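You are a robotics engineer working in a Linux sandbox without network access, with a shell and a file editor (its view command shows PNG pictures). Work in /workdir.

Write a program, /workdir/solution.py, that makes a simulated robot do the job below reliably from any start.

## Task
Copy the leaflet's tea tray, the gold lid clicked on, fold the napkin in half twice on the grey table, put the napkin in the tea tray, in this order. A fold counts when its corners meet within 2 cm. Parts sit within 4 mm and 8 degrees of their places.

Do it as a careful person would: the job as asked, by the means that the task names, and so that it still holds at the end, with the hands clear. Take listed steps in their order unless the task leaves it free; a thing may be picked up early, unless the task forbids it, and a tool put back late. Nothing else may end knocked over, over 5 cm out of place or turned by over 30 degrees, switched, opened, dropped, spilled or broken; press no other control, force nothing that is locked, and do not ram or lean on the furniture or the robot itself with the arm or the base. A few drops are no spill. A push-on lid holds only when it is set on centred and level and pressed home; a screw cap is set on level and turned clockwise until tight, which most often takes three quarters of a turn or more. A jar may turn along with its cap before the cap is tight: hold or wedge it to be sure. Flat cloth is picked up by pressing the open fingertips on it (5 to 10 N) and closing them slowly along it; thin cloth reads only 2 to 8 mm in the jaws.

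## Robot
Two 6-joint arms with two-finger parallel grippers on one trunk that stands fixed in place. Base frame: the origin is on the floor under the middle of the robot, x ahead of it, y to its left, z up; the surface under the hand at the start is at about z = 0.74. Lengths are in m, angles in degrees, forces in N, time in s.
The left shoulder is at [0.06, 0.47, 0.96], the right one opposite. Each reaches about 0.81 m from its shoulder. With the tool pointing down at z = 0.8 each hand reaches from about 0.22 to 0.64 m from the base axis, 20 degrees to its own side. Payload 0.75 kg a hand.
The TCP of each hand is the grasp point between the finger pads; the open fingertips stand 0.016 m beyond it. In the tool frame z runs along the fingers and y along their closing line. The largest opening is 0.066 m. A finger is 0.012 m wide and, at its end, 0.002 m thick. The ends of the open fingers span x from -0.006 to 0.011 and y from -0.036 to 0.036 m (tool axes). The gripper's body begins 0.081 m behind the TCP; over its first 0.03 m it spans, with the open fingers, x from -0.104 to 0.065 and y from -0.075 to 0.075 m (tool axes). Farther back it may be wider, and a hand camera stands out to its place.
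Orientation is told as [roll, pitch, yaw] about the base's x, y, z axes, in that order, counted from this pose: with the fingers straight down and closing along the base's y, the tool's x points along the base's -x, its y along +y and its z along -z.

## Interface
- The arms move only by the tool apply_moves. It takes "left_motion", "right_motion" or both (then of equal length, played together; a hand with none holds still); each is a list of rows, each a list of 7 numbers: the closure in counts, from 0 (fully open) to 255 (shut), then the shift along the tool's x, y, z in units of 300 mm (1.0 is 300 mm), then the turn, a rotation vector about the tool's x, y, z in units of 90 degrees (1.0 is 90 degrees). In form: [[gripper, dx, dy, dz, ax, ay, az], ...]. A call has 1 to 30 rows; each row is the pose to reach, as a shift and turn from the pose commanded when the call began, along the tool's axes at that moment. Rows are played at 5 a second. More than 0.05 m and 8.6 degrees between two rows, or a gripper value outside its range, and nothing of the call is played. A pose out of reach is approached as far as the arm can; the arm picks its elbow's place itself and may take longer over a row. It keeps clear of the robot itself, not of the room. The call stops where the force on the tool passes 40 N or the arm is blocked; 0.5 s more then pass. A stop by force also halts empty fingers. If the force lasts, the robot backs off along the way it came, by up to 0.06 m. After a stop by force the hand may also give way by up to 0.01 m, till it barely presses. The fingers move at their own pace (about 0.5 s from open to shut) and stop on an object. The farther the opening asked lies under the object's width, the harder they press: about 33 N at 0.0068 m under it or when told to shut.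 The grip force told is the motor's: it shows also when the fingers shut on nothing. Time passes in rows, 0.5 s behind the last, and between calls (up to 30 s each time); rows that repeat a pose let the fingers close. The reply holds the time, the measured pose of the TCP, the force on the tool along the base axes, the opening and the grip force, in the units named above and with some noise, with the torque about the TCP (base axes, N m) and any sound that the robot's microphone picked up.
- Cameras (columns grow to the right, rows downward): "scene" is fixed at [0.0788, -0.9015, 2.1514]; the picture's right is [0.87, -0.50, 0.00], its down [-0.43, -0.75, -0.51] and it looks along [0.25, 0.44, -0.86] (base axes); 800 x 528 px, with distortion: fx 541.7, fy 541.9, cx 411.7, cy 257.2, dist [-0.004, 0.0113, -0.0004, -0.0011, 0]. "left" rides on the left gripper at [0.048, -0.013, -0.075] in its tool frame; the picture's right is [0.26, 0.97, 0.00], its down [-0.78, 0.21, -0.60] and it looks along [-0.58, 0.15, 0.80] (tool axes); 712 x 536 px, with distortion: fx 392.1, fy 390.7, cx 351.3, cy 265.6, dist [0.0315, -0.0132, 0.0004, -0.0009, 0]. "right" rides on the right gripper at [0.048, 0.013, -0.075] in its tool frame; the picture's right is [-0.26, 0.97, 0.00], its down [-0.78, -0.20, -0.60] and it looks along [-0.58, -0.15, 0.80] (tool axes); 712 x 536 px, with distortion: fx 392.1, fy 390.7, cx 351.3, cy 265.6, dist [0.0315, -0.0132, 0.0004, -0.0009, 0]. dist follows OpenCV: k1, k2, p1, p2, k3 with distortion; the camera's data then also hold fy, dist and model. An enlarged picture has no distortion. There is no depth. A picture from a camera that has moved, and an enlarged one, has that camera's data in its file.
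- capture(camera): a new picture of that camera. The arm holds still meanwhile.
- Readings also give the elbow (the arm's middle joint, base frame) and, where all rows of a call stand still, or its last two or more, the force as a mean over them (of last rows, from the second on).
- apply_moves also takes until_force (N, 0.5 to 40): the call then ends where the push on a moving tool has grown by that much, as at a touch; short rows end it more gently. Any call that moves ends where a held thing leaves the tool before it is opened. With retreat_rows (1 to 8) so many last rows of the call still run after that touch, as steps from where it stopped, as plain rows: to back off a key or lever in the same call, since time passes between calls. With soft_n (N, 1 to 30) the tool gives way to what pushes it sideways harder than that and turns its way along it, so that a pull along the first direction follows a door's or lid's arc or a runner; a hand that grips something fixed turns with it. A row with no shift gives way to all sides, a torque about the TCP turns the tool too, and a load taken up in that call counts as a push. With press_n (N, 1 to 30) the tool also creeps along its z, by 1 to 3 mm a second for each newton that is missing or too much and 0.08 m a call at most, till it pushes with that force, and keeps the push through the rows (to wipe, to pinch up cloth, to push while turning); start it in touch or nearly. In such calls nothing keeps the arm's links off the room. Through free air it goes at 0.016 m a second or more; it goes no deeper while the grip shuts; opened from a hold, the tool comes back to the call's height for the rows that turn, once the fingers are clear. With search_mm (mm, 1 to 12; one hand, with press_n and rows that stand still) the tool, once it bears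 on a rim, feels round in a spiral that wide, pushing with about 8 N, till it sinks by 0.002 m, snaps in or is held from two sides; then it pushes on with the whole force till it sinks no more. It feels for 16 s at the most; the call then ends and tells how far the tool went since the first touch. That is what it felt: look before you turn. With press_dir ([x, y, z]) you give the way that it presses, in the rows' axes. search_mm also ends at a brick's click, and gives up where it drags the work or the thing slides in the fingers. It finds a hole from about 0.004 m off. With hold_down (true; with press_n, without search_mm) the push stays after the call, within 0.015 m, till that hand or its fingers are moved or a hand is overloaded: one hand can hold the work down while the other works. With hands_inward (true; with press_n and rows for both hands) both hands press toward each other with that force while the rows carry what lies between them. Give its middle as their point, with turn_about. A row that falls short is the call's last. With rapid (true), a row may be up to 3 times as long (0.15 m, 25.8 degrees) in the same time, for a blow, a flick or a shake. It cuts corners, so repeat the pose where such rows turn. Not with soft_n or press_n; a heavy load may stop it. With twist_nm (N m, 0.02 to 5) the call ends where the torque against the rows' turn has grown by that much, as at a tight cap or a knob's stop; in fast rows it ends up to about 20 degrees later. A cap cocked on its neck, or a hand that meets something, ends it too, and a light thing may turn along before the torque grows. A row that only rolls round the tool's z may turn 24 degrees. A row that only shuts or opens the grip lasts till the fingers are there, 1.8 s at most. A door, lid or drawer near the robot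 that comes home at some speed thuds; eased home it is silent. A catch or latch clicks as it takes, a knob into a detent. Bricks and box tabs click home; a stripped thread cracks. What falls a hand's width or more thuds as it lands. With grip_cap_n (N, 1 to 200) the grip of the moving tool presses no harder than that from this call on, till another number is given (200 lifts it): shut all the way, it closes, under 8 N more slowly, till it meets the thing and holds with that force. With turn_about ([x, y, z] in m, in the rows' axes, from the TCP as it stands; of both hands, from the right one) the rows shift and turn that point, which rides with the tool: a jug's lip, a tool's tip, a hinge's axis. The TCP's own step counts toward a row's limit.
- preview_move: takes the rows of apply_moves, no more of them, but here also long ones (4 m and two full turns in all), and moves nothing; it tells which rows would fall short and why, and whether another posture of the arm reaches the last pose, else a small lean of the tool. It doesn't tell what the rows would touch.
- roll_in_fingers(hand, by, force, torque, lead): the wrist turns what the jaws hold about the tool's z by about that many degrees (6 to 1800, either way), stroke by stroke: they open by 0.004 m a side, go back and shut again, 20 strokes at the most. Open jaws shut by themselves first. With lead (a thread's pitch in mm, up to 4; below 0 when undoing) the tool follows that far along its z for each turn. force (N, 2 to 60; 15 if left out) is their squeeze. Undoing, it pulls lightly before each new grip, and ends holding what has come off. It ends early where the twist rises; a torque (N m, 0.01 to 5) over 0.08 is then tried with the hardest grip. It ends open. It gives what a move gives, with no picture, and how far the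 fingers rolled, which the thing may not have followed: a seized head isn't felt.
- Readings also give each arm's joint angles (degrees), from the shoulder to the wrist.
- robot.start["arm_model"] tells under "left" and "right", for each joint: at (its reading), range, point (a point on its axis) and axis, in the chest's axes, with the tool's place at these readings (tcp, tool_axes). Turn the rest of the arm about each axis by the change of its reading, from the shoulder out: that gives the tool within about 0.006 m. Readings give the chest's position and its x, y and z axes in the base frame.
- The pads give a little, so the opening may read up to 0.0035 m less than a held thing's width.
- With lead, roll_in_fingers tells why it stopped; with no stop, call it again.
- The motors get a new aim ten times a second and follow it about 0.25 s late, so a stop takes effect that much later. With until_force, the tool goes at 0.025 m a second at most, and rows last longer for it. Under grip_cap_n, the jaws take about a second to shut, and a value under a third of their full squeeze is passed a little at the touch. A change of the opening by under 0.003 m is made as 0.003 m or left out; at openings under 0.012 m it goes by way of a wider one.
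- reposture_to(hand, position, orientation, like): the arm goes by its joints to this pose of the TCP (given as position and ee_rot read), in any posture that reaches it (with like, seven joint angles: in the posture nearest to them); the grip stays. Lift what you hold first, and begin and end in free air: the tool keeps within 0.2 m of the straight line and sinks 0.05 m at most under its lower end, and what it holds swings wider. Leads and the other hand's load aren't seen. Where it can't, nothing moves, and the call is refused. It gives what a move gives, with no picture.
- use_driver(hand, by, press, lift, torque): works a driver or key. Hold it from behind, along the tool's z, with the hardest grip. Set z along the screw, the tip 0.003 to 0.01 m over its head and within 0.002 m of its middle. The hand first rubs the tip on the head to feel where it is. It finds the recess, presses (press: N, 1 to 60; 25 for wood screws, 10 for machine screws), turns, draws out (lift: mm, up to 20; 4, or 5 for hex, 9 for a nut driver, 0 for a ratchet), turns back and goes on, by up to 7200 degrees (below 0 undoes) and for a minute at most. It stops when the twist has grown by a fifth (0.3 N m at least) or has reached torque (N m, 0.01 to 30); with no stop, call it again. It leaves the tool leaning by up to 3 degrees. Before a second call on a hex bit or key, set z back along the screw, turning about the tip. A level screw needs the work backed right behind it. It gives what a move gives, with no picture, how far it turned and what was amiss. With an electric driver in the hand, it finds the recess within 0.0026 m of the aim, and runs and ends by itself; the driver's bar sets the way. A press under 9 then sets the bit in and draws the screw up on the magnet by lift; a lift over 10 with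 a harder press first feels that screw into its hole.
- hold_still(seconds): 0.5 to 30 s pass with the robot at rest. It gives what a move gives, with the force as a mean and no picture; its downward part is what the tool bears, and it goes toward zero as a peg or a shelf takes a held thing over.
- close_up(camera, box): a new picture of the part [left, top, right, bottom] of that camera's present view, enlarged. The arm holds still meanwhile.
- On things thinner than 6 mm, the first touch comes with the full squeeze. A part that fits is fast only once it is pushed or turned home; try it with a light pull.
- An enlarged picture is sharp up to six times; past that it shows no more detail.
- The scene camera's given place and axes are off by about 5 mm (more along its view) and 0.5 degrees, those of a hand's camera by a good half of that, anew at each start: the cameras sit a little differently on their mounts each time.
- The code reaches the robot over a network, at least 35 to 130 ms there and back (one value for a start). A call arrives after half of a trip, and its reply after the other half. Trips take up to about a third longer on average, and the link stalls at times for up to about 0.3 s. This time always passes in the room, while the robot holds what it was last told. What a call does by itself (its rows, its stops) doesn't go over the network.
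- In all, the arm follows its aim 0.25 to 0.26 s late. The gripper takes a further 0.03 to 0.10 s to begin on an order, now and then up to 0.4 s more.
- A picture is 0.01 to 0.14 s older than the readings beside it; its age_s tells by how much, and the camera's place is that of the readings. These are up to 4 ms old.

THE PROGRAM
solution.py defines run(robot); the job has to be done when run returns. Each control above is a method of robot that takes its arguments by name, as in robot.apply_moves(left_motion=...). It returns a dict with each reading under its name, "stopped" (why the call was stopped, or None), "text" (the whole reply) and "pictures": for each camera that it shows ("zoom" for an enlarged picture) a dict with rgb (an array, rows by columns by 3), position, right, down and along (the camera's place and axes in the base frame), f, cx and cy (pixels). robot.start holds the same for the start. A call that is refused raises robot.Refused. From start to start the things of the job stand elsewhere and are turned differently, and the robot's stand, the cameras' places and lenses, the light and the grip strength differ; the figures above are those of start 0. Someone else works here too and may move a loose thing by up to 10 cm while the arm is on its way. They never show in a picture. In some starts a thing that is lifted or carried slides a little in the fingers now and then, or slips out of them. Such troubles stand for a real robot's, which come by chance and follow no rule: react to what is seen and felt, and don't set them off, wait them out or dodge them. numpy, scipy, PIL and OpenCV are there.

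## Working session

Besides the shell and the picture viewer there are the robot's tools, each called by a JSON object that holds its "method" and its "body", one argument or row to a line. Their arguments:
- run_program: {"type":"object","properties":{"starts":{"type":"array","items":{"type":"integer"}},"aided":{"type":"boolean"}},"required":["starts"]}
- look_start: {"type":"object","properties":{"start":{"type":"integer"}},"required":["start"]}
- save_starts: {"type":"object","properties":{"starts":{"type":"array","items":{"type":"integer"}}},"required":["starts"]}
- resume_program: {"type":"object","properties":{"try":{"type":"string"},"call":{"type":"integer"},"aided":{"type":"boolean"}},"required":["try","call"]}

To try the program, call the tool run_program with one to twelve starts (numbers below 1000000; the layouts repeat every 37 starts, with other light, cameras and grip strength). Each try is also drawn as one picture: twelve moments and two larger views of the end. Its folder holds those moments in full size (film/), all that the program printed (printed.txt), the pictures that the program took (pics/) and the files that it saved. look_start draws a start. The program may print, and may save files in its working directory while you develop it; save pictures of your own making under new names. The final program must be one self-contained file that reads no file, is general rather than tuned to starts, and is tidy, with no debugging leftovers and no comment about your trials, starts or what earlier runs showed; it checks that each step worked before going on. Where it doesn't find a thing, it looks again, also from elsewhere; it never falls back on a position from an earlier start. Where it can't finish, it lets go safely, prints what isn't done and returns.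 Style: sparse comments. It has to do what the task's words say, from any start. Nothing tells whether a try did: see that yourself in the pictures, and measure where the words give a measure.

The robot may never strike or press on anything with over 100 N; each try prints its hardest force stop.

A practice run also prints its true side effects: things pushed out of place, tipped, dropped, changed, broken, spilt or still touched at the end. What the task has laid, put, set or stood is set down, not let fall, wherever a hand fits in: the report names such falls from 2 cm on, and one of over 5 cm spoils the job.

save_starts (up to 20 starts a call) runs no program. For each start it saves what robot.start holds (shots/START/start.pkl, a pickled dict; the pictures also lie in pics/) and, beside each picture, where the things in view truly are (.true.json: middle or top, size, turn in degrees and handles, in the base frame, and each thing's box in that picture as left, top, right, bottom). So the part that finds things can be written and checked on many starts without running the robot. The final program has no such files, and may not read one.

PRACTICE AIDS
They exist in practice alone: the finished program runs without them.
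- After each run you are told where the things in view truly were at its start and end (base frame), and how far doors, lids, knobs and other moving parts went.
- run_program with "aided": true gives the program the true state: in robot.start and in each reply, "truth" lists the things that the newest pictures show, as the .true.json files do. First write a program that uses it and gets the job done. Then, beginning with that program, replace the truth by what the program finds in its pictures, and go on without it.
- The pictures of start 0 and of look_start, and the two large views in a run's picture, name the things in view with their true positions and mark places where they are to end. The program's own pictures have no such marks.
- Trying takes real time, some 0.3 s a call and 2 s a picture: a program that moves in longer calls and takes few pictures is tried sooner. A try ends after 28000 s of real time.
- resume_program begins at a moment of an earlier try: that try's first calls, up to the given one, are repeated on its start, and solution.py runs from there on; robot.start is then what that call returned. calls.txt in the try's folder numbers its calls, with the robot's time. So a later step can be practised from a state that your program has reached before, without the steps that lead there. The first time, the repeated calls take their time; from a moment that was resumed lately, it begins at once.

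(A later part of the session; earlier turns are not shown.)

```bash
cd /workdir && cat src/c_arm.py src/d_job.py
```

```text
def hand_points(opening):
    """Points on the outside of the fingers, the camera and the gripper's body, in the tool frame."""
    points = []
    for s in (0, 0.006, 0.012, 0.02, 0.03, 0.04, 0.052, 0.065, 0.08):
        for x in np.linspace(-0.0012 - 0.36 * s, 0.0086 + 0.205 * s, 3):
            points += [(x, side * (opening / 2 + y), 0.015 - s) for side in (1, -1) for y in (0.1 * s, 0.0023 + 0.42 * s)]
    points += [(x, y, -0.07) for x in (0.035, 0.05, 0.065) for y in (-0.03, -0.01, 0.01, 0.03)]
    points += [(x, y, -0.081) for x in np.linspace(-0.104, 0.03, 7) for y in np.linspace(-0.075, 0.075, 7)]
    points += [(0.065, y, z) for y in np.linspace(-0.06, 0.06, 5) for z in (-0.081, -0.11, -0.14)]
    return np.array(points)


def body_points(kind):
    a, z = (g.ravel() for g in np.meshgrid(np.linspace(0, 2 * np.pi, 12, endpoint=False), np.linspace(0, kind.height, 4)))
    return np.c_[kind.radius * np.cos(a), kind.radius * np.sin(a), z]


class Arm:
    """One arm, moved in calibrated coordinates, with its joints' sag and friction fed forward."""

    STILL = np.radians([0.025, 0.025, 0.035, 0.08, 0.08, 0.25])

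    def __init__(self, robot, readings, side):
        self.robot, self.readings, self.side = robot, readings, side
        self.shoulder, self.outward = SHOULDER[side], 1 if side == "left" else -1
        s = self.outward
        sight = np.array([[0.256 * s, 0.967, 0], [-0.7755, 0.205 * s, -0.597], [-0.577, 0.153 * s, 0.802]]).T
        self.camera = np.array([0.048, -0.013 * s, -0.075]), turn(turn_vector(sight))
        self.bias = np.zeros(6)
        self.greys, self.grey = [], np.array([145.0, 150.0, 150.0])
        self.grip, self.held, self.snapped = 0.0, None, False
        self.aim, self.synced = None, False
        self.guess_aim()
        camera, share = View(robot.start["pictures"][side], self).fit_camera()
        if share > 0.6:
            self.camera = camera
        self.first = View(robot.start["pictures"][side], self)
        self.room = cv2.distanceTransform(self.first.clear.astype(np.uint8), cv2.DIST_L2, 3)

    def read(self, name):
        return self.readings[f"{self.side}_{name}"]

    def joints(self):
        axes = Rotation.from_euler("xyz", self.read("ee_rot"), degrees=True).as_matrix() @ DOWN_AXES
        return inverse(self.side, np.array(self.read("position")), axes)

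    def pose(self):
        return forward(self.side, self.joints() + self.bias)

    def bearing(self, place):
        return np.degrees(np.arctan2(place[1] - self.shoulder[1], place[0] - self.shoulder[0]))

    def span(self, place, axes):
        return norm(place - HAND * axes[:, 2] - self.shoulder)

    def reaches(self, place, axes, margin=0.0):
        if self.span(place, axes) > REACH - margin:
            return False
        q = inverse(self.side, place, axes)
        return bool(np.all(q > JOINT_LOW + 8 * margin) and np.all(q < JOINT_HIGH - 8 * margin))

    def drawn_in(self, place, axes):
        """The pose, pulled toward the shoulder if it is out of reach."""
        inward = at(unit((self.shoulder - place + HAND * axes[:, 2])[:2]), 0)
        for _ in range(300):
            if self.span(place, axes) < REACH - 0.001 and inverse(self.side, place, axes)[1] < JOINT_HIGH[1]:
                break
            place = place + 0.001 * inward
        return place, axes

    def tilted(self, tips, axes, toward, margin=0.004):
        """The fingertips' pose, tilted toward a direction as little as the reach needs."""
        pivot = np.cross(UP, at(toward, 0))
        turned = (turn(pivot * np.radians(angle)) @ axes for angle in sorted(range(-60, 61), key=abs))
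        return tips, next((t for t in turned if self.reaches(tips - t @ PINCH, t, margin)), axes)

    def margins(self, pose, points):
        """How far the points would show from the picture's border and the open fingers, at their own distance."""
        eye, axes = compose(pose, self.camera)
        local = (points - eye) @ axes
        spots = local[:, :2] / np.maximum(local[:, 2:], 0.01) * self.first.f + self.first.centre
        columns, rows = np.clip(spots, 0, np.array(self.room.shape[::-1]) - 1).astype(int).T
        return self.room[rows, columns] * norm(local) / self.first.f

    def note(self, reply):
        if "out of reach" in reply["text"]:
            reply["stopped"] = reply["stopped"] or "a pose was out of reach"
        self.snapped |= "snap" in str(reply.get("heard"))
        self.readings.update(reply)
        return reply

    def look(self):
        view = View(self.robot.capture(camera=self.side)["pictures"][self.side], self)
        view.note_grey()
        return view

    def guess_aim(self):
        q = self.joints()
        self.aim, self.synced = q + joint_slack(q)[0], False

    def resync(self):
        """Makes the commanded pose known again; only in free air."""
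        if self.synced:
            return
        self.guess_aim()
        place, axes = forward(self.side, self.aim)
        angles = Rotation.from_matrix(axes @ DOWN_AXES).as_euler("xyz", degrees=True)
        try:
            self.note(self.robot.reposture_to(hand=self.side, position=place.tolist(), orientation=angles.tolist(),
                                              like=self.read("joint angles")))
            self.synced = True
        except self.robot.Refused:
            pass

    def line(self, stops, step=0.036, start=None):
        """Poses along straight lines through the stops, one a row, slowing down at each stop."""
        place, axes = start or self.pose()
        poses = []
        for i, (goal, goal_axes) in enumerate(stops):
            rotation = turn_vector(goal_axes @ axes.T)
            count = int(np.ceil(max(norm(goal - place) / step, np.degrees(norm(rotation)) / 6.5) + 1e-6))
            shares = np.arange(1, count + 1) / count
            if norm(goal - place) / count > (0.004 if i == len(stops) - 1 else 0.016):
                shares = np.r_[0.35 / count, shares[:-1], 1 - 0.4 / count, 1 - 0.1 / count, 1]
            poses += [self.drawn_in(place + s * (goal - place), turn(s * rotation) @ axes) for s in shares]
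            place, axes = goal, goal_axes
        return poses

    def aims_for(self, poses, trim=False):
        q = self.joints()
        sag, band = joint_slack(q)
        lead = self.aim - q - sag
        excess = (lead - np.clip(lead, -band, band)) * trim
        aims, anchor, lead = [], q, np.zeros(6)
        for place, axes in poses:
            goal = inverse(self.side, place, axes) - self.bias
            moving = abs(goal - anchor) > self.STILL
            lead = np.where(moving, np.sign(goal - anchor), lead)
            anchor = np.where(moving, goal, anchor)
            sag, band = joint_slack(goal)
            aims.append(goal + sag + band * lead + excess * (excess * lead > 0))
        return aims

    def row_for(self, aim):
        shift, axes = relative(forward(self.side, self.aim), forward(self.side, aim))
        return [self.grip, *(shift / 0.3).tolist(), *(turn_vector(axes) / (np.pi / 2)).tolist()]

    def move(self, *stops, step=0.036, **options):
        return play({self: self.aims_for(self.line(stops, step))}, **options)

    def settle(self, place, axes, within=0.0007, tries=4):
        for _ in range(tries):
            if norm(self.pose()[0] - place) < within and norm(turn_vector(axes @ self.pose()[1].T)) < 0.012:
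                break
            play({self: self.aims_for(self.line([(place, axes)], 0.012), trim=True)})

    def creep_up(self, millimetres):
        place, axes = self.pose()
        play({self: self.aims_for([(place + step / 1000 * UP, axes) for step in range(1, millimetres + 1)])})

    def pressing_aim(self, force):
        """The aim at which the fingertips press straight down from where they are, driven by the shoulder alone."""
        q = self.joints()
        points, pivots = joint_axes(self.side, q + self.bias)
        sag, band = joint_slack(q)
        return q + sag - force * np.cross(pivots, self.tips() - points)[:, 2] / STIFFNESS + band * [0, 1, 0, 0, 0, 0]

    def tips(self):
        place, axes = self.pose()
        return place + axes @ PINCH

    def relax(self):
        """Stops pressing on whatever the hand touches."""
        q = self.joints()
        return play({self: [q + joint_slack(q)[0]]})

    def open_to(self, opening):
        self.grip = float(np.clip(255 * (1 - opening / FULL_OPENING), 0, 255))

    def set_opening(self, opening, **options):
        self.open_to(opening)
        return play({self: [self.aim]}, **options)

    def feel(self, rows, **options):
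        """Plays rows under force control, after which the commanded pose is no longer known."""
        reply = self.note(self.robot.apply_moves(**{f"{self.side}_motion": rows}, **options))
        self.guess_aim()
        return reply


def play(plans, **options):
    """Plays joint aims, a row each, for one arm or both."""
    arms = list(plans)
    steps = [np.array([arm.aim for arm in arms])]
    for i in range(max(len(aims) for aims in plans.values())):
        last, aims = steps[-1], np.array([plans[arm][min(i, len(plans[arm]) - 1)] for arm in arms])
        for count in range(1 + int(abs(aims - last).max() / 0.3), 99):
            between = np.linspace(last, aims, count + 1)
            changes = [relative(forward(arm.side, a[k]), forward(arm.side, b[k])) for k, arm in enumerate(arms) for a, b in zip(between, between[1:])]
            if all(norm(shift) < 0.047 and norm(turn_vector(axes)) < 0.14 for shift, axes in changes):
                break
        steps += list(between[1:])
    for begin in range(1, len(steps), 30):
        reply = send({arm: [aims[i] for aims in steps[begin:begin + 30]] for i, arm in enumerate(arms)}, **options)
        if reply["stopped"]:
            break
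    return reply


def send(plans, openings=None, **options):
    """One call with the joint aims as they are, and with an opening for each row if these are given."""
    rows = {f"{arm.side}_motion": [] for arm in plans}
    for arm, aims in plans.items():
        for i, aim in enumerate(aims):
            if openings is not None:
                arm.open_to(openings[i])
            rows[f"{arm.side}_motion"].append(arm.row_for(aim))
    reply = arm.note(arm.robot.apply_moves(**rows, **options))
    for arm, aims in plans.items():
        arm.aim = aims[-1]
        if reply["stopped"]:
            arm.guess_aim()
    return reply


def glide(stops, step):
    """Takes the fingertips of one hand, or of both in step, through stops: {arm: (fingertips, axes)}."""
    now = {arm: (arm.tips(), arm.pose()[1]) for arm in stops[0]}
    poses = {arm: [] for arm in now}
    for stop in stops:
        turns = {arm: turn_vector(stop[arm][1] @ now[arm][1].T) for arm in now}
        count = 1 + int(max(max(norm(stop[arm][0] - now[arm][0]) / step, np.degrees(norm(turns[arm])) / 4) for arm in now))
        shares = np.arange(1, count + 1) / count
        if stop is stops[-1]:
            shares = np.r_[shares[:-1], 1 - 0.4 / count, 1 - 0.1 / count, 1]
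        for arm, (tips, axes) in now.items():
            for share in shares:
                turned = turn(share * turns[arm]) @ axes
                poses[arm].append(arm.drawn_in(tips + share * (stop[arm][0] - tips) - turned @ PINCH, turned))
        now = stop
    return play({arm: arm.aims_for(poses[arm]) for arm in poses})


def press(forces):
    """Presses the fingertips straight down where they touch."""
    aims = {arm: arm.pressing_aim(force) for arm, force in forces.items()}
    return play({arm: [*np.linspace(arm.aim, aim, 4)[1:], aim] for arm, aim in aims.items()})


PARTS_AREA, MIDDLE_AREA = ((0.2, 0.0), (0.84, 0.66)), ((0.2, -0.34), (0.74, 0.06))


def clearance(points, things):
    """The least distance from points to the things, taken as cylinders."""
    least = 1.0
    for thing in things:
        offsets = points - thing.place
        z = offsets @ thing.axis
        out = np.sqrt(np.maximum((offsets ** 2).sum(-1) - z ** 2, 0)) - thing.kind.radius
        up = np.maximum(z - thing.kind.height, -z)
        least = min(least, np.where((out > 0) & (up > 0), np.hypot(out, up), np.maximum(out, up)).min())
    return least


class Held:
    """A part in the fingers, with its pose in the tool frame."""

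    def __init__(self, kind, local):
        self.kind, self.local = kind, local

    def seen_from(self, tool):
        return Fit(*compose(tool, self.local), self.kind)

    def tool_for(self, place, axis, axes):
        """The tool's pose, as near the given axes as can be, that stands the part on a place."""
        axes = swing(axes @ self.local[1][:, 2], axis) @ axes
        return place - axes @ self.local[0], axes


class Seat:
    """A part's place in the tray's frame, how deep the part enters it, and the part that a lid is to sit on."""

    def __init__(self, spot, drop, base=None):
        self.spot, self.drop, self.base = spot, drop, base


class Bench:
    """The two arms and what they know of the table."""

    def __init__(self, robot):
        readings = dict(robot.start)
        self.left, self.right = self.arms = [Arm(robot, readings, side) for side in ("left", "right")]
        self.tray = Thing(None)
        self.loose, self.placed, self.landmarks = [], [], [self.tray]
        self.napkin = None

    def calibrate(self):
        calibrate(self.arms, self.landmarks)

    def doubt(self, arm):
        """How far the tilt of the arm's camera may be off."""
        count = sum(1 if thing.kind else 3 for thing in self.landmarks for look in thing.looks if look[0] is arm)
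        return 0.05 if count < 8 else 0.02

    def obstacles(self, but=None):
        return [thing for thing in self.loose + self.placed if thing is not but]

    def on_tray(self, point):
        return self.tray.place + self.tray.axes @ point

    def over_tray(self, points, margin=0.0):
        return np.all(abs((points - self.tray.place) @ self.tray.axes[:, :2]) < TRAY_HALF + margin, -1)

    def level(self, place):
        """The height of what lies under a place."""
        spot = (place - self.tray.place) @ self.tray.axes[:, :2]
        sunk = np.all((spot > BASIN[0]) & (spot < BASIN[1])) or norm(SOCKETS[:, :2] - spot).min() < 0.005
        return TABLE_Z + self.over_tray(place) * (TRAY_HEIGHT - SOCKET_DEPTH * sunk)

    def free(self, pose, margin=0.01):
        """Whether the open hand at that pose keeps off the things, the tray and the robot's own body."""
        points = pose[0] + hand_points(FULL_OPENING) @ pose[1].T
        above_tray = np.all(points[self.over_tray(points, margin), 2] > TABLE_Z + TRAY_HEIGHT + margin)
        return above_tray and clearance(points, self.obstacles()) > margin and points[:, 0].min() > 0.165

    def route(self, arm, goal, margin=0.014):
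        """The lowest way to a pose, up, across and down, that keeps the hand and its load off everything."""
        start, points = arm.pose(), hand_points(FULL_OPENING if arm.held is None else arm.read("opening"))
< truncated lines 331-514 >
...d[points[:, 2] < 0, 2].min() > TABLE_Z + 0.008:
                    tight = max(0.016 - room, 0) / 0.003
                    straight = max(0.45 - inverse(arm.side, tool, axes)[4], 0) / 0.1
                    stretch = max(arm.span(tool, axes) - 0.57, 0) / 0.015 + 3 * (not arm.reaches(tool, axes, 0.008))
                    costs.append((tight ** 2 + straight ** 2 + stretch ** 2 + (swivel / 60) ** 2, arm.bearing(place) + swivel))
        return costs

    def plan(self, arm, thing, goals):
        """The hand's axes for taking the part, the goal to set it on, from a list of (place, cost), and the axes there."""
        kind, things, best = thing.kind, self.obstacles(thing), None
        for lean in range(0, 51, 5):
            if best and best[0] < (lean / 14) ** 2:
                break
            takes = self.grasp_costs(arm, kind, thing.place, lean, min(kind.width + 0.02, FULL_OPENING), things)
            for place, cost in goals if takes else ():
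                near = [other for other in things if norm((other.place - place)[:2]) > 0.01]
                for put, heading in self.grasp_costs(arm, kind, place, lean, kind.width + 0.006, near):
                    total = (lean / 14) ** 2 + min(takes)[0] + cost + put
                    if best is None or total < best[0]:
                        best = total, hand_axes(min(takes)[1], lean), place, hand_axes(heading, lean)
        return best and best[1:]

    def on_napkin(self, place):
        """How far inside the flat napkin's edges a place lies."""
        return cross(unit(np.roll(self.napkin, -1, 0) - self.napkin), place[:2] - self.napkin).min()

    def spots(self, but=None):
        """Free places between the arms where a part can wait for the right hand, with their costs."""
        spots = []
        for x in self.tray.place[0] - TRAY_HALF[0] + np.arange(0.012, 0.24, 0.02):
            for y in np.arange(-0.15, 0.1, 0.015):
                place = at((x, y), TABLE_Z)
                room, inside = clearance(place[None] + 0.005 * UP, self.obstacles(but)), self.on_napkin(place)
                left, right = (max(norm((place - arm.shoulder)[:2]) - 0.55, 0) for arm in self.arms)
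                if room > 0.07 and not self.over_tray(place, 0.05):
                    cost = (right / 0.025) ** 2 + 30 * max(0.13 - room, 0) + 30 * max(0.35 - x, 0) + 20 * (abs(inside) < 0.04) + 3 * (inside > 0)
                    spots.append((cost + (left / 0.04) ** 2, place + 0.0015 * (inside > 0) * UP, cost))
        return [spot[1:] for spot in sorted(spots, key=lambda spot: spot[0])[:30:2]]

    def puckers(self, kind, place):
        """Whether the part must not be pressed down: the gold lid's thin rim would gather the cloth into the fingers."""
        return kind is GOLD_LID and self.on_napkin(place) > -0.03 and not self.over_tray(place)

    def see_held(self, view, slack=1.0):
        held = view.arm.held
        guess = held.seen_from(view.tool)
        fit = view.fit_part(held.kind, guess.place, guess.axis, np.array([0.002, 0.002, 0.002, 0.04, 0.04, 0]) * slack)
        if fit.share < 0.5 and slack < 2:
            self.see_held(view, 3)
        elif fit.share > 0.4:
            held.local = relative(view.tool, (fit.place, fit.axes))
        LOG(f"    held {held.kind.name} share {fit.share:.2f} n {fit.count} moved {np.round((fit.place - guess.place) * 1000, 1)} tilt {np.round(np.degrees(fit.axis[:2]), 1)}")

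    def take(self, arm, thing, goals):
        """Picks the part up, and returns the goal and the hand's axes for setting it down."""
        kind = thing.kind
        arm.open_to(FULL_OPENING)
        for _ in range(4):
            plan = self.plan(arm, thing, goals)
            if not plan:
                raise Trouble(f"the {arm.side} hand cannot get at the {kind.name}")
            tool, axes = self.grasp_pose(kind, thing.place, plan[0])
            above = max(kind.height - kind.grasp + 0.022, 0.04) * UP - 0.03 * at(axes[:, 2], 0) - 0.012 * axes[:, 0]
            self.travel(arm, arm.drawn_in(tool + above, axes))
            arm.resync()
            expected = thing.place
            seen = self.notice(arm.look(), expected[:2] - 0.13, expected[:2] + 0.13)
            same = [other for other in seen if other.kind is kind and (other is thing or thing not in self.loose)]
            if not same:
                self.loose = [other for other in self.loose if other is not thing]
                raise Trouble(f"the {kind.name} is not where it was")
            thing = same[0]
            LOG(f"  take {kind.name} {arm.side} lean {np.degrees(np.arccos(-axes[2, 2])):.0f} off {np.round((thing.last_seen()[0] - expected) * 1000, 1)}")
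            hand = tool + hand_points(kind.width) @ axes.T
            if norm((thing.place - expected)[:2]) < 0.012 and clearance(hand, self.obstacles(thing)) > 0:
                self.loose.remove(thing)
                self.grasp(arm, kind, thing.last_seen()[0], axes)
                return plan[1:]
        raise Trouble(f"the {kind.name} does not stay put")

    def grasp(self, arm, kind, place, axes):
        rising = self.puckers(kind, place)
        tool, axes = self.grasp_pose(kind, place - 0.001 * rising * UP, axes)
        arm.open_to(kind.width + 0.02)
        over = tool + (kind.height - kind.grasp + 0.005) * UP
        arm.move((over, axes), step=0.015)
        arm.settle(over, axes, 0.0015, 2)
        arm.move((tool, axes), step=0.012)
        arm.settle(tool, axes, 0.0015, 2)
        if arm.pose()[0][2] - tool[2] > 0.003:
            arm.move((tool, axes), step=0.003)
        if rising:
            arm.creep_up(2)
        shift, turned_axes = relative(arm.pose(), (place, np.eye(3)))
        LOG(f"    before closing {np.round((arm.pose()[0] - tool) * 1000, 1)} {rising}")
        arm.open_to(0)
        if rising:
            arm.creep_up(4)
        else:
            arm.set_opening(0)
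        LOG(f"    opening {arm.read('opening')} miss {np.round(axes.T @ (arm.pose()[0] - tool) * 1000, 1)}")
        if abs(arm.read("opening") + 0.0015 - kind.width) > 0.005:
            raise Slipped(f"the grasp missed the {kind.name}")
        arm.held = Held(kind, (shift - [0, (shift + turned_axes[:, 2] * kind.grasp)[1], 0], turned_axes))
        arm.move((tool + 0.015 * UP, axes), step=0.01)
        self.check_hold(arm)

    def let_go(self, arm, kind, extra):
        """Opens a little, and lifts the hand clear of the part."""
        (place, axes), rise = arm.pose(), kind.height - kind.grasp + 0.008
        arm.relax()
        arm.set_opening(kind.width + extra)
        arm.held = None
        arm.move((place + rise * UP, axes), step=0.012)
        self.back_off(arm, max(0.022, 0.045 - rise))

    def set_down(self, arm, place, axes):
        held = arm.held
        tool, axes = held.tool_for(place, UP, axes)
        self.travel(arm, (tool + 0.022 * UP, axes))
        self.see_held(arm.look())
        tool, axes = held.tool_for(place, UP, axes)
        arm.move((tool + 0.006 * UP, axes), (tool + (0.003 if self.puckers(held.kind, place) else -0.0025) * UP, axes), step=0.004)
        self.check_hold(arm)
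        LOG(f"    set down {np.round((arm.pose()[0] - tool) * 1000, 1)} F {arm.read('wrist_force')}")
        thing = Thing(held.kind, self.level(place))
        thing.place = at(held.seen_from(arm.pose()).place, thing.z)
        self.let_go(arm, held.kind, 0.014)
        self.loose.append(thing)
        self.landmarks.append(thing)
        self.notice(arm.look(), place[:2] - 0.05, place[:2] + 0.05)

    def check_tray(self, arm, axes):
        """Looks from over the basin whether the tray still stands where it did."""
        self.travel(arm, arm.held.tool_for(self.on_tray([-0.03, 0, TRAY_HEIGHT + 0.022]), UP, axes))
        view = arm.look()
        self.see_held(view)
        if not self.see_tray(view, 2):
            self.find_tray()

    def see_seat(self, view, seat, part, guess):
        """Where the seat shows past the part that is over it: by the part that it is on, or else by the tray."""
        if seat.base:
            fit = view.fit_part(seat.base.kind, seat.base.place, UP, [0.003, 0.003, 0.0015, 0.008, 0.008, 0], self.obstacles(seat.base) + [part])
            LOG(f"    base fit {fit.share:.2f} {fit.count} {np.round((fit.place - seat.base.place) * 1000, 1)}")
            return fit.place + fit.axis * (seat.spot - seat.base.spot)[2] if fit.share > 0.45 and fit.count > 24 else guess
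        fit = self.see_tray(view)
        return compose(view.arm.pose(), relative(view.tool, (fit.place + fit.axes @ seat.spot, fit.axes)))[0] if fit else guess

    def lower_into(self, arm, seat, axes):
        held, goal, drop = arm.held, self.on_tray(seat.spot), seat.drop
        tool, axes = held.tool_for(goal, UP, axes)
        self.travel(arm, (tool + (drop + 0.019) * UP, axes))
        for gap in (0.005, 0.003, 0.003):
            view = arm.look()
            self.see_held(view)
            goal = self.see_seat(view, seat, held.seen_from(view.tool), goal)
            tool, axes = held.tool_for(goal, UP, axes)
            miss = held.seen_from(arm.pose()).place - goal
            LOG(f"    over seat {np.round(miss * 1000, 1)}")
            if gap < 0.005 and norm(miss[:2]) < 0.001:
                break
            arm.settle(tool + (drop + gap) * UP, axes, 0.0006)
            self.check_hold(arm)
        arm.move((tool - 0.004 * UP, axes), step=0.003)
        self.check_hold(arm)
        LOG(f"    seated {np.round((arm.pose()[0] - tool) * 1000, 1)} F {arm.read('wrist_force')}")
        if arm.pose()[0][2] - tool[2] > drop / 2:
            arm.feel([[arm.grip] + [0] * 6] * 3, press_n=10, search_mm=4, press_dir=(axes.T @ -UP).tolist())
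            LOG(f"    searched {np.round((arm.pose()[0] - tool) * 1000, 1)}")

    @staticmethod
    def click_home(arm):
        for force in (14, 21, 28):
            if not arm.snapped:
                press({arm: force})
                LOG(f"    pressed {force} {arm.snapped} {np.round(arm.tips() * 1000, 1)} F {arm.read('wrist_force')}")

    def press_on_top(self, arm, thing):
        top, axes = thing.place + thing.kind.height * UP, arm.pose()[1]
        arm.open_to(0.012)
        glide([{arm: (top + 0.02 * UP, axes)}, {arm: (top + 0.002 * UP, axes)}], 0.008)
        self.click_home(arm)
        self.back_off(arm, 0.045)

    def inspect(self, arm, kind, seat):
        """Where the part that was let go over its seat shows, or None; and how it lies off the seat, in the tray's frame."""
        view, mark, goal = arm.look(), Thing(kind).mark, self.on_tray(seat.spot)
        goal = self.see_seat(view, seat, Fit(goal, np.eye(3), kind), goal)
        view.update()
        beside = [other for other in self.obstacles() if norm((other.place - goal)[:2]) > 0.02]
        for slack in (1, 4):
            fit = view.fit_part(kind, goal, UP, np.array([0.002, 0.002, 0.003, 0.04, 0.04, 0]) * slack, beside)
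            off = self.tray.axes.T @ (fit.place + fit.axes @ mark - goal) - mark
            LOG(f"    after {kind.name} share {fit.share:.2f} n {fit.count} off {np.round(off * 1000, 1)} tilt {np.round(np.degrees(fit.axis[:2]), 1)}")
            if fit.share > 0.45 and fit.count > 20:
                return fit, off
        return None, None

    def seat(self, arm, seat, axes):
        """Sets the held part on its seat, and takes it up again as long as it does not sit there."""
        kind, arm.snapped = arm.held.kind, False
        self.check_tray(arm, axes)
        for again in range(4):
            try:
                self.lower_into(arm, seat, axes)
                if kind is GOLD_LID and arm.synced:
                    self.click_home(arm)
            except Slipped as trouble:
                print(trouble)
            self.let_go(arm, kind, 0.008)
            fit, off = self.inspect(arm, kind, seat)
            if fit is None or norm(off[:2]) > 0.02:
                raise Slipped(f"the {kind.name} is not on its seat")
            within = 0.003 + 0.001 * again if kind is POT_LID else 0.008
            if norm(off[:2]) < within and off[2] < 0.0045 and norm(fit.axis[:2]) < 0.12 or arm.snapped:
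                thing = Thing(kind)
                thing.spot = seat.spot + np.clip(off, -0.001, 0.001) * [1, 1, 0]
                thing.place = self.on_tray(thing.spot)
                if kind is GOLD_LID and not arm.snapped:
                    self.press_on_top(arm, fit)
                if kind is not GOLD_LID or arm.snapped:
                    self.placed.append(thing)
                    return thing
            if again < 3:
                self.grasp(arm, kind, fit.place, axes)
        raise GiveUp(f"the {kind.name} does not go home")

    def install(self, kind, seat):
        """Brings a part to its seat. If the right hand cannot reach it, the left one first sets it nearer."""
        for _ in range(10):
            thing, arm = self.locate(kind), self.right
            goals, where = [(self.on_tray(seat.spot), 0)], thing.place[:2]
            try:
                if norm((thing.place - arm.shoulder)[:2]) < 0.63 and self.plan(arm, thing, goals):
                    self.park(self.left)
                    return self.seat(arm, seat, self.take(arm, thing, goals)[1])
                self.park(arm)
                arm = self.left
                self.set_down(arm, *self.take(arm, thing, self.spots(thing)))
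            except Trouble as trouble:
                print(trouble)
                if arm.held:
                    self.put_aside(arm)
                if isinstance(trouble, Slipped):
                    where = arm.tips()[:2]
                    arm.set_opening(FULL_OPENING)
                    arm.move((arm.pose()[0] + 0.03 * UP, arm.pose()[1]))
                    self.back_off(arm, 0.04)
                    self.notice(arm.look(), where - 0.13, where + 0.13)
                self.search(arm, where - 0.16, where + 0.16, self.all_known, 0.25)
        raise GiveUp(f"the {kind.name} is not in its place")

    def put_aside(self, arm):
        place = self.on_tray(at(BASIN.mean(0), TRAY_HEIGHT - SOCKET_DEPTH)) if arm is self.right else self.spots()[0][0]
        self.set_down(arm, place, hand_axes(arm.bearing(place), np.degrees(np.arccos(-arm.pose()[1][2, 2]))))

    def survey(self):
        for arm in self.arms:
            arm.resync()
        self.find_tray()
        self.search(self.left, *PARTS_AREA, lambda: self.all_known() and self.doubt(self.left) < 0.03)

    def lay_tray(self):
        sockets = [Seat(at(socket, TRAY_HEIGHT - SOCKET_DEPTH), SOCKET_DEPTH) for socket in SOCKETS]
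        cup = self.install(CUP, sockets[0])
        self.install(CUP, sockets[1])
        self.install(STRAINER, Seat(cup.spot + 0.028 * UP, 0.026))
        pot = self.install(POT, sockets[2])
        caddy = self.install(CADDY, sockets[3])
        self.install(POT_LID, Seat(pot.spot + 0.068 * UP, 0.007, pot))
        self.install(GOLD_LID, Seat(caddy.spot + 0.056 * UP, 0.011, caddy))
```

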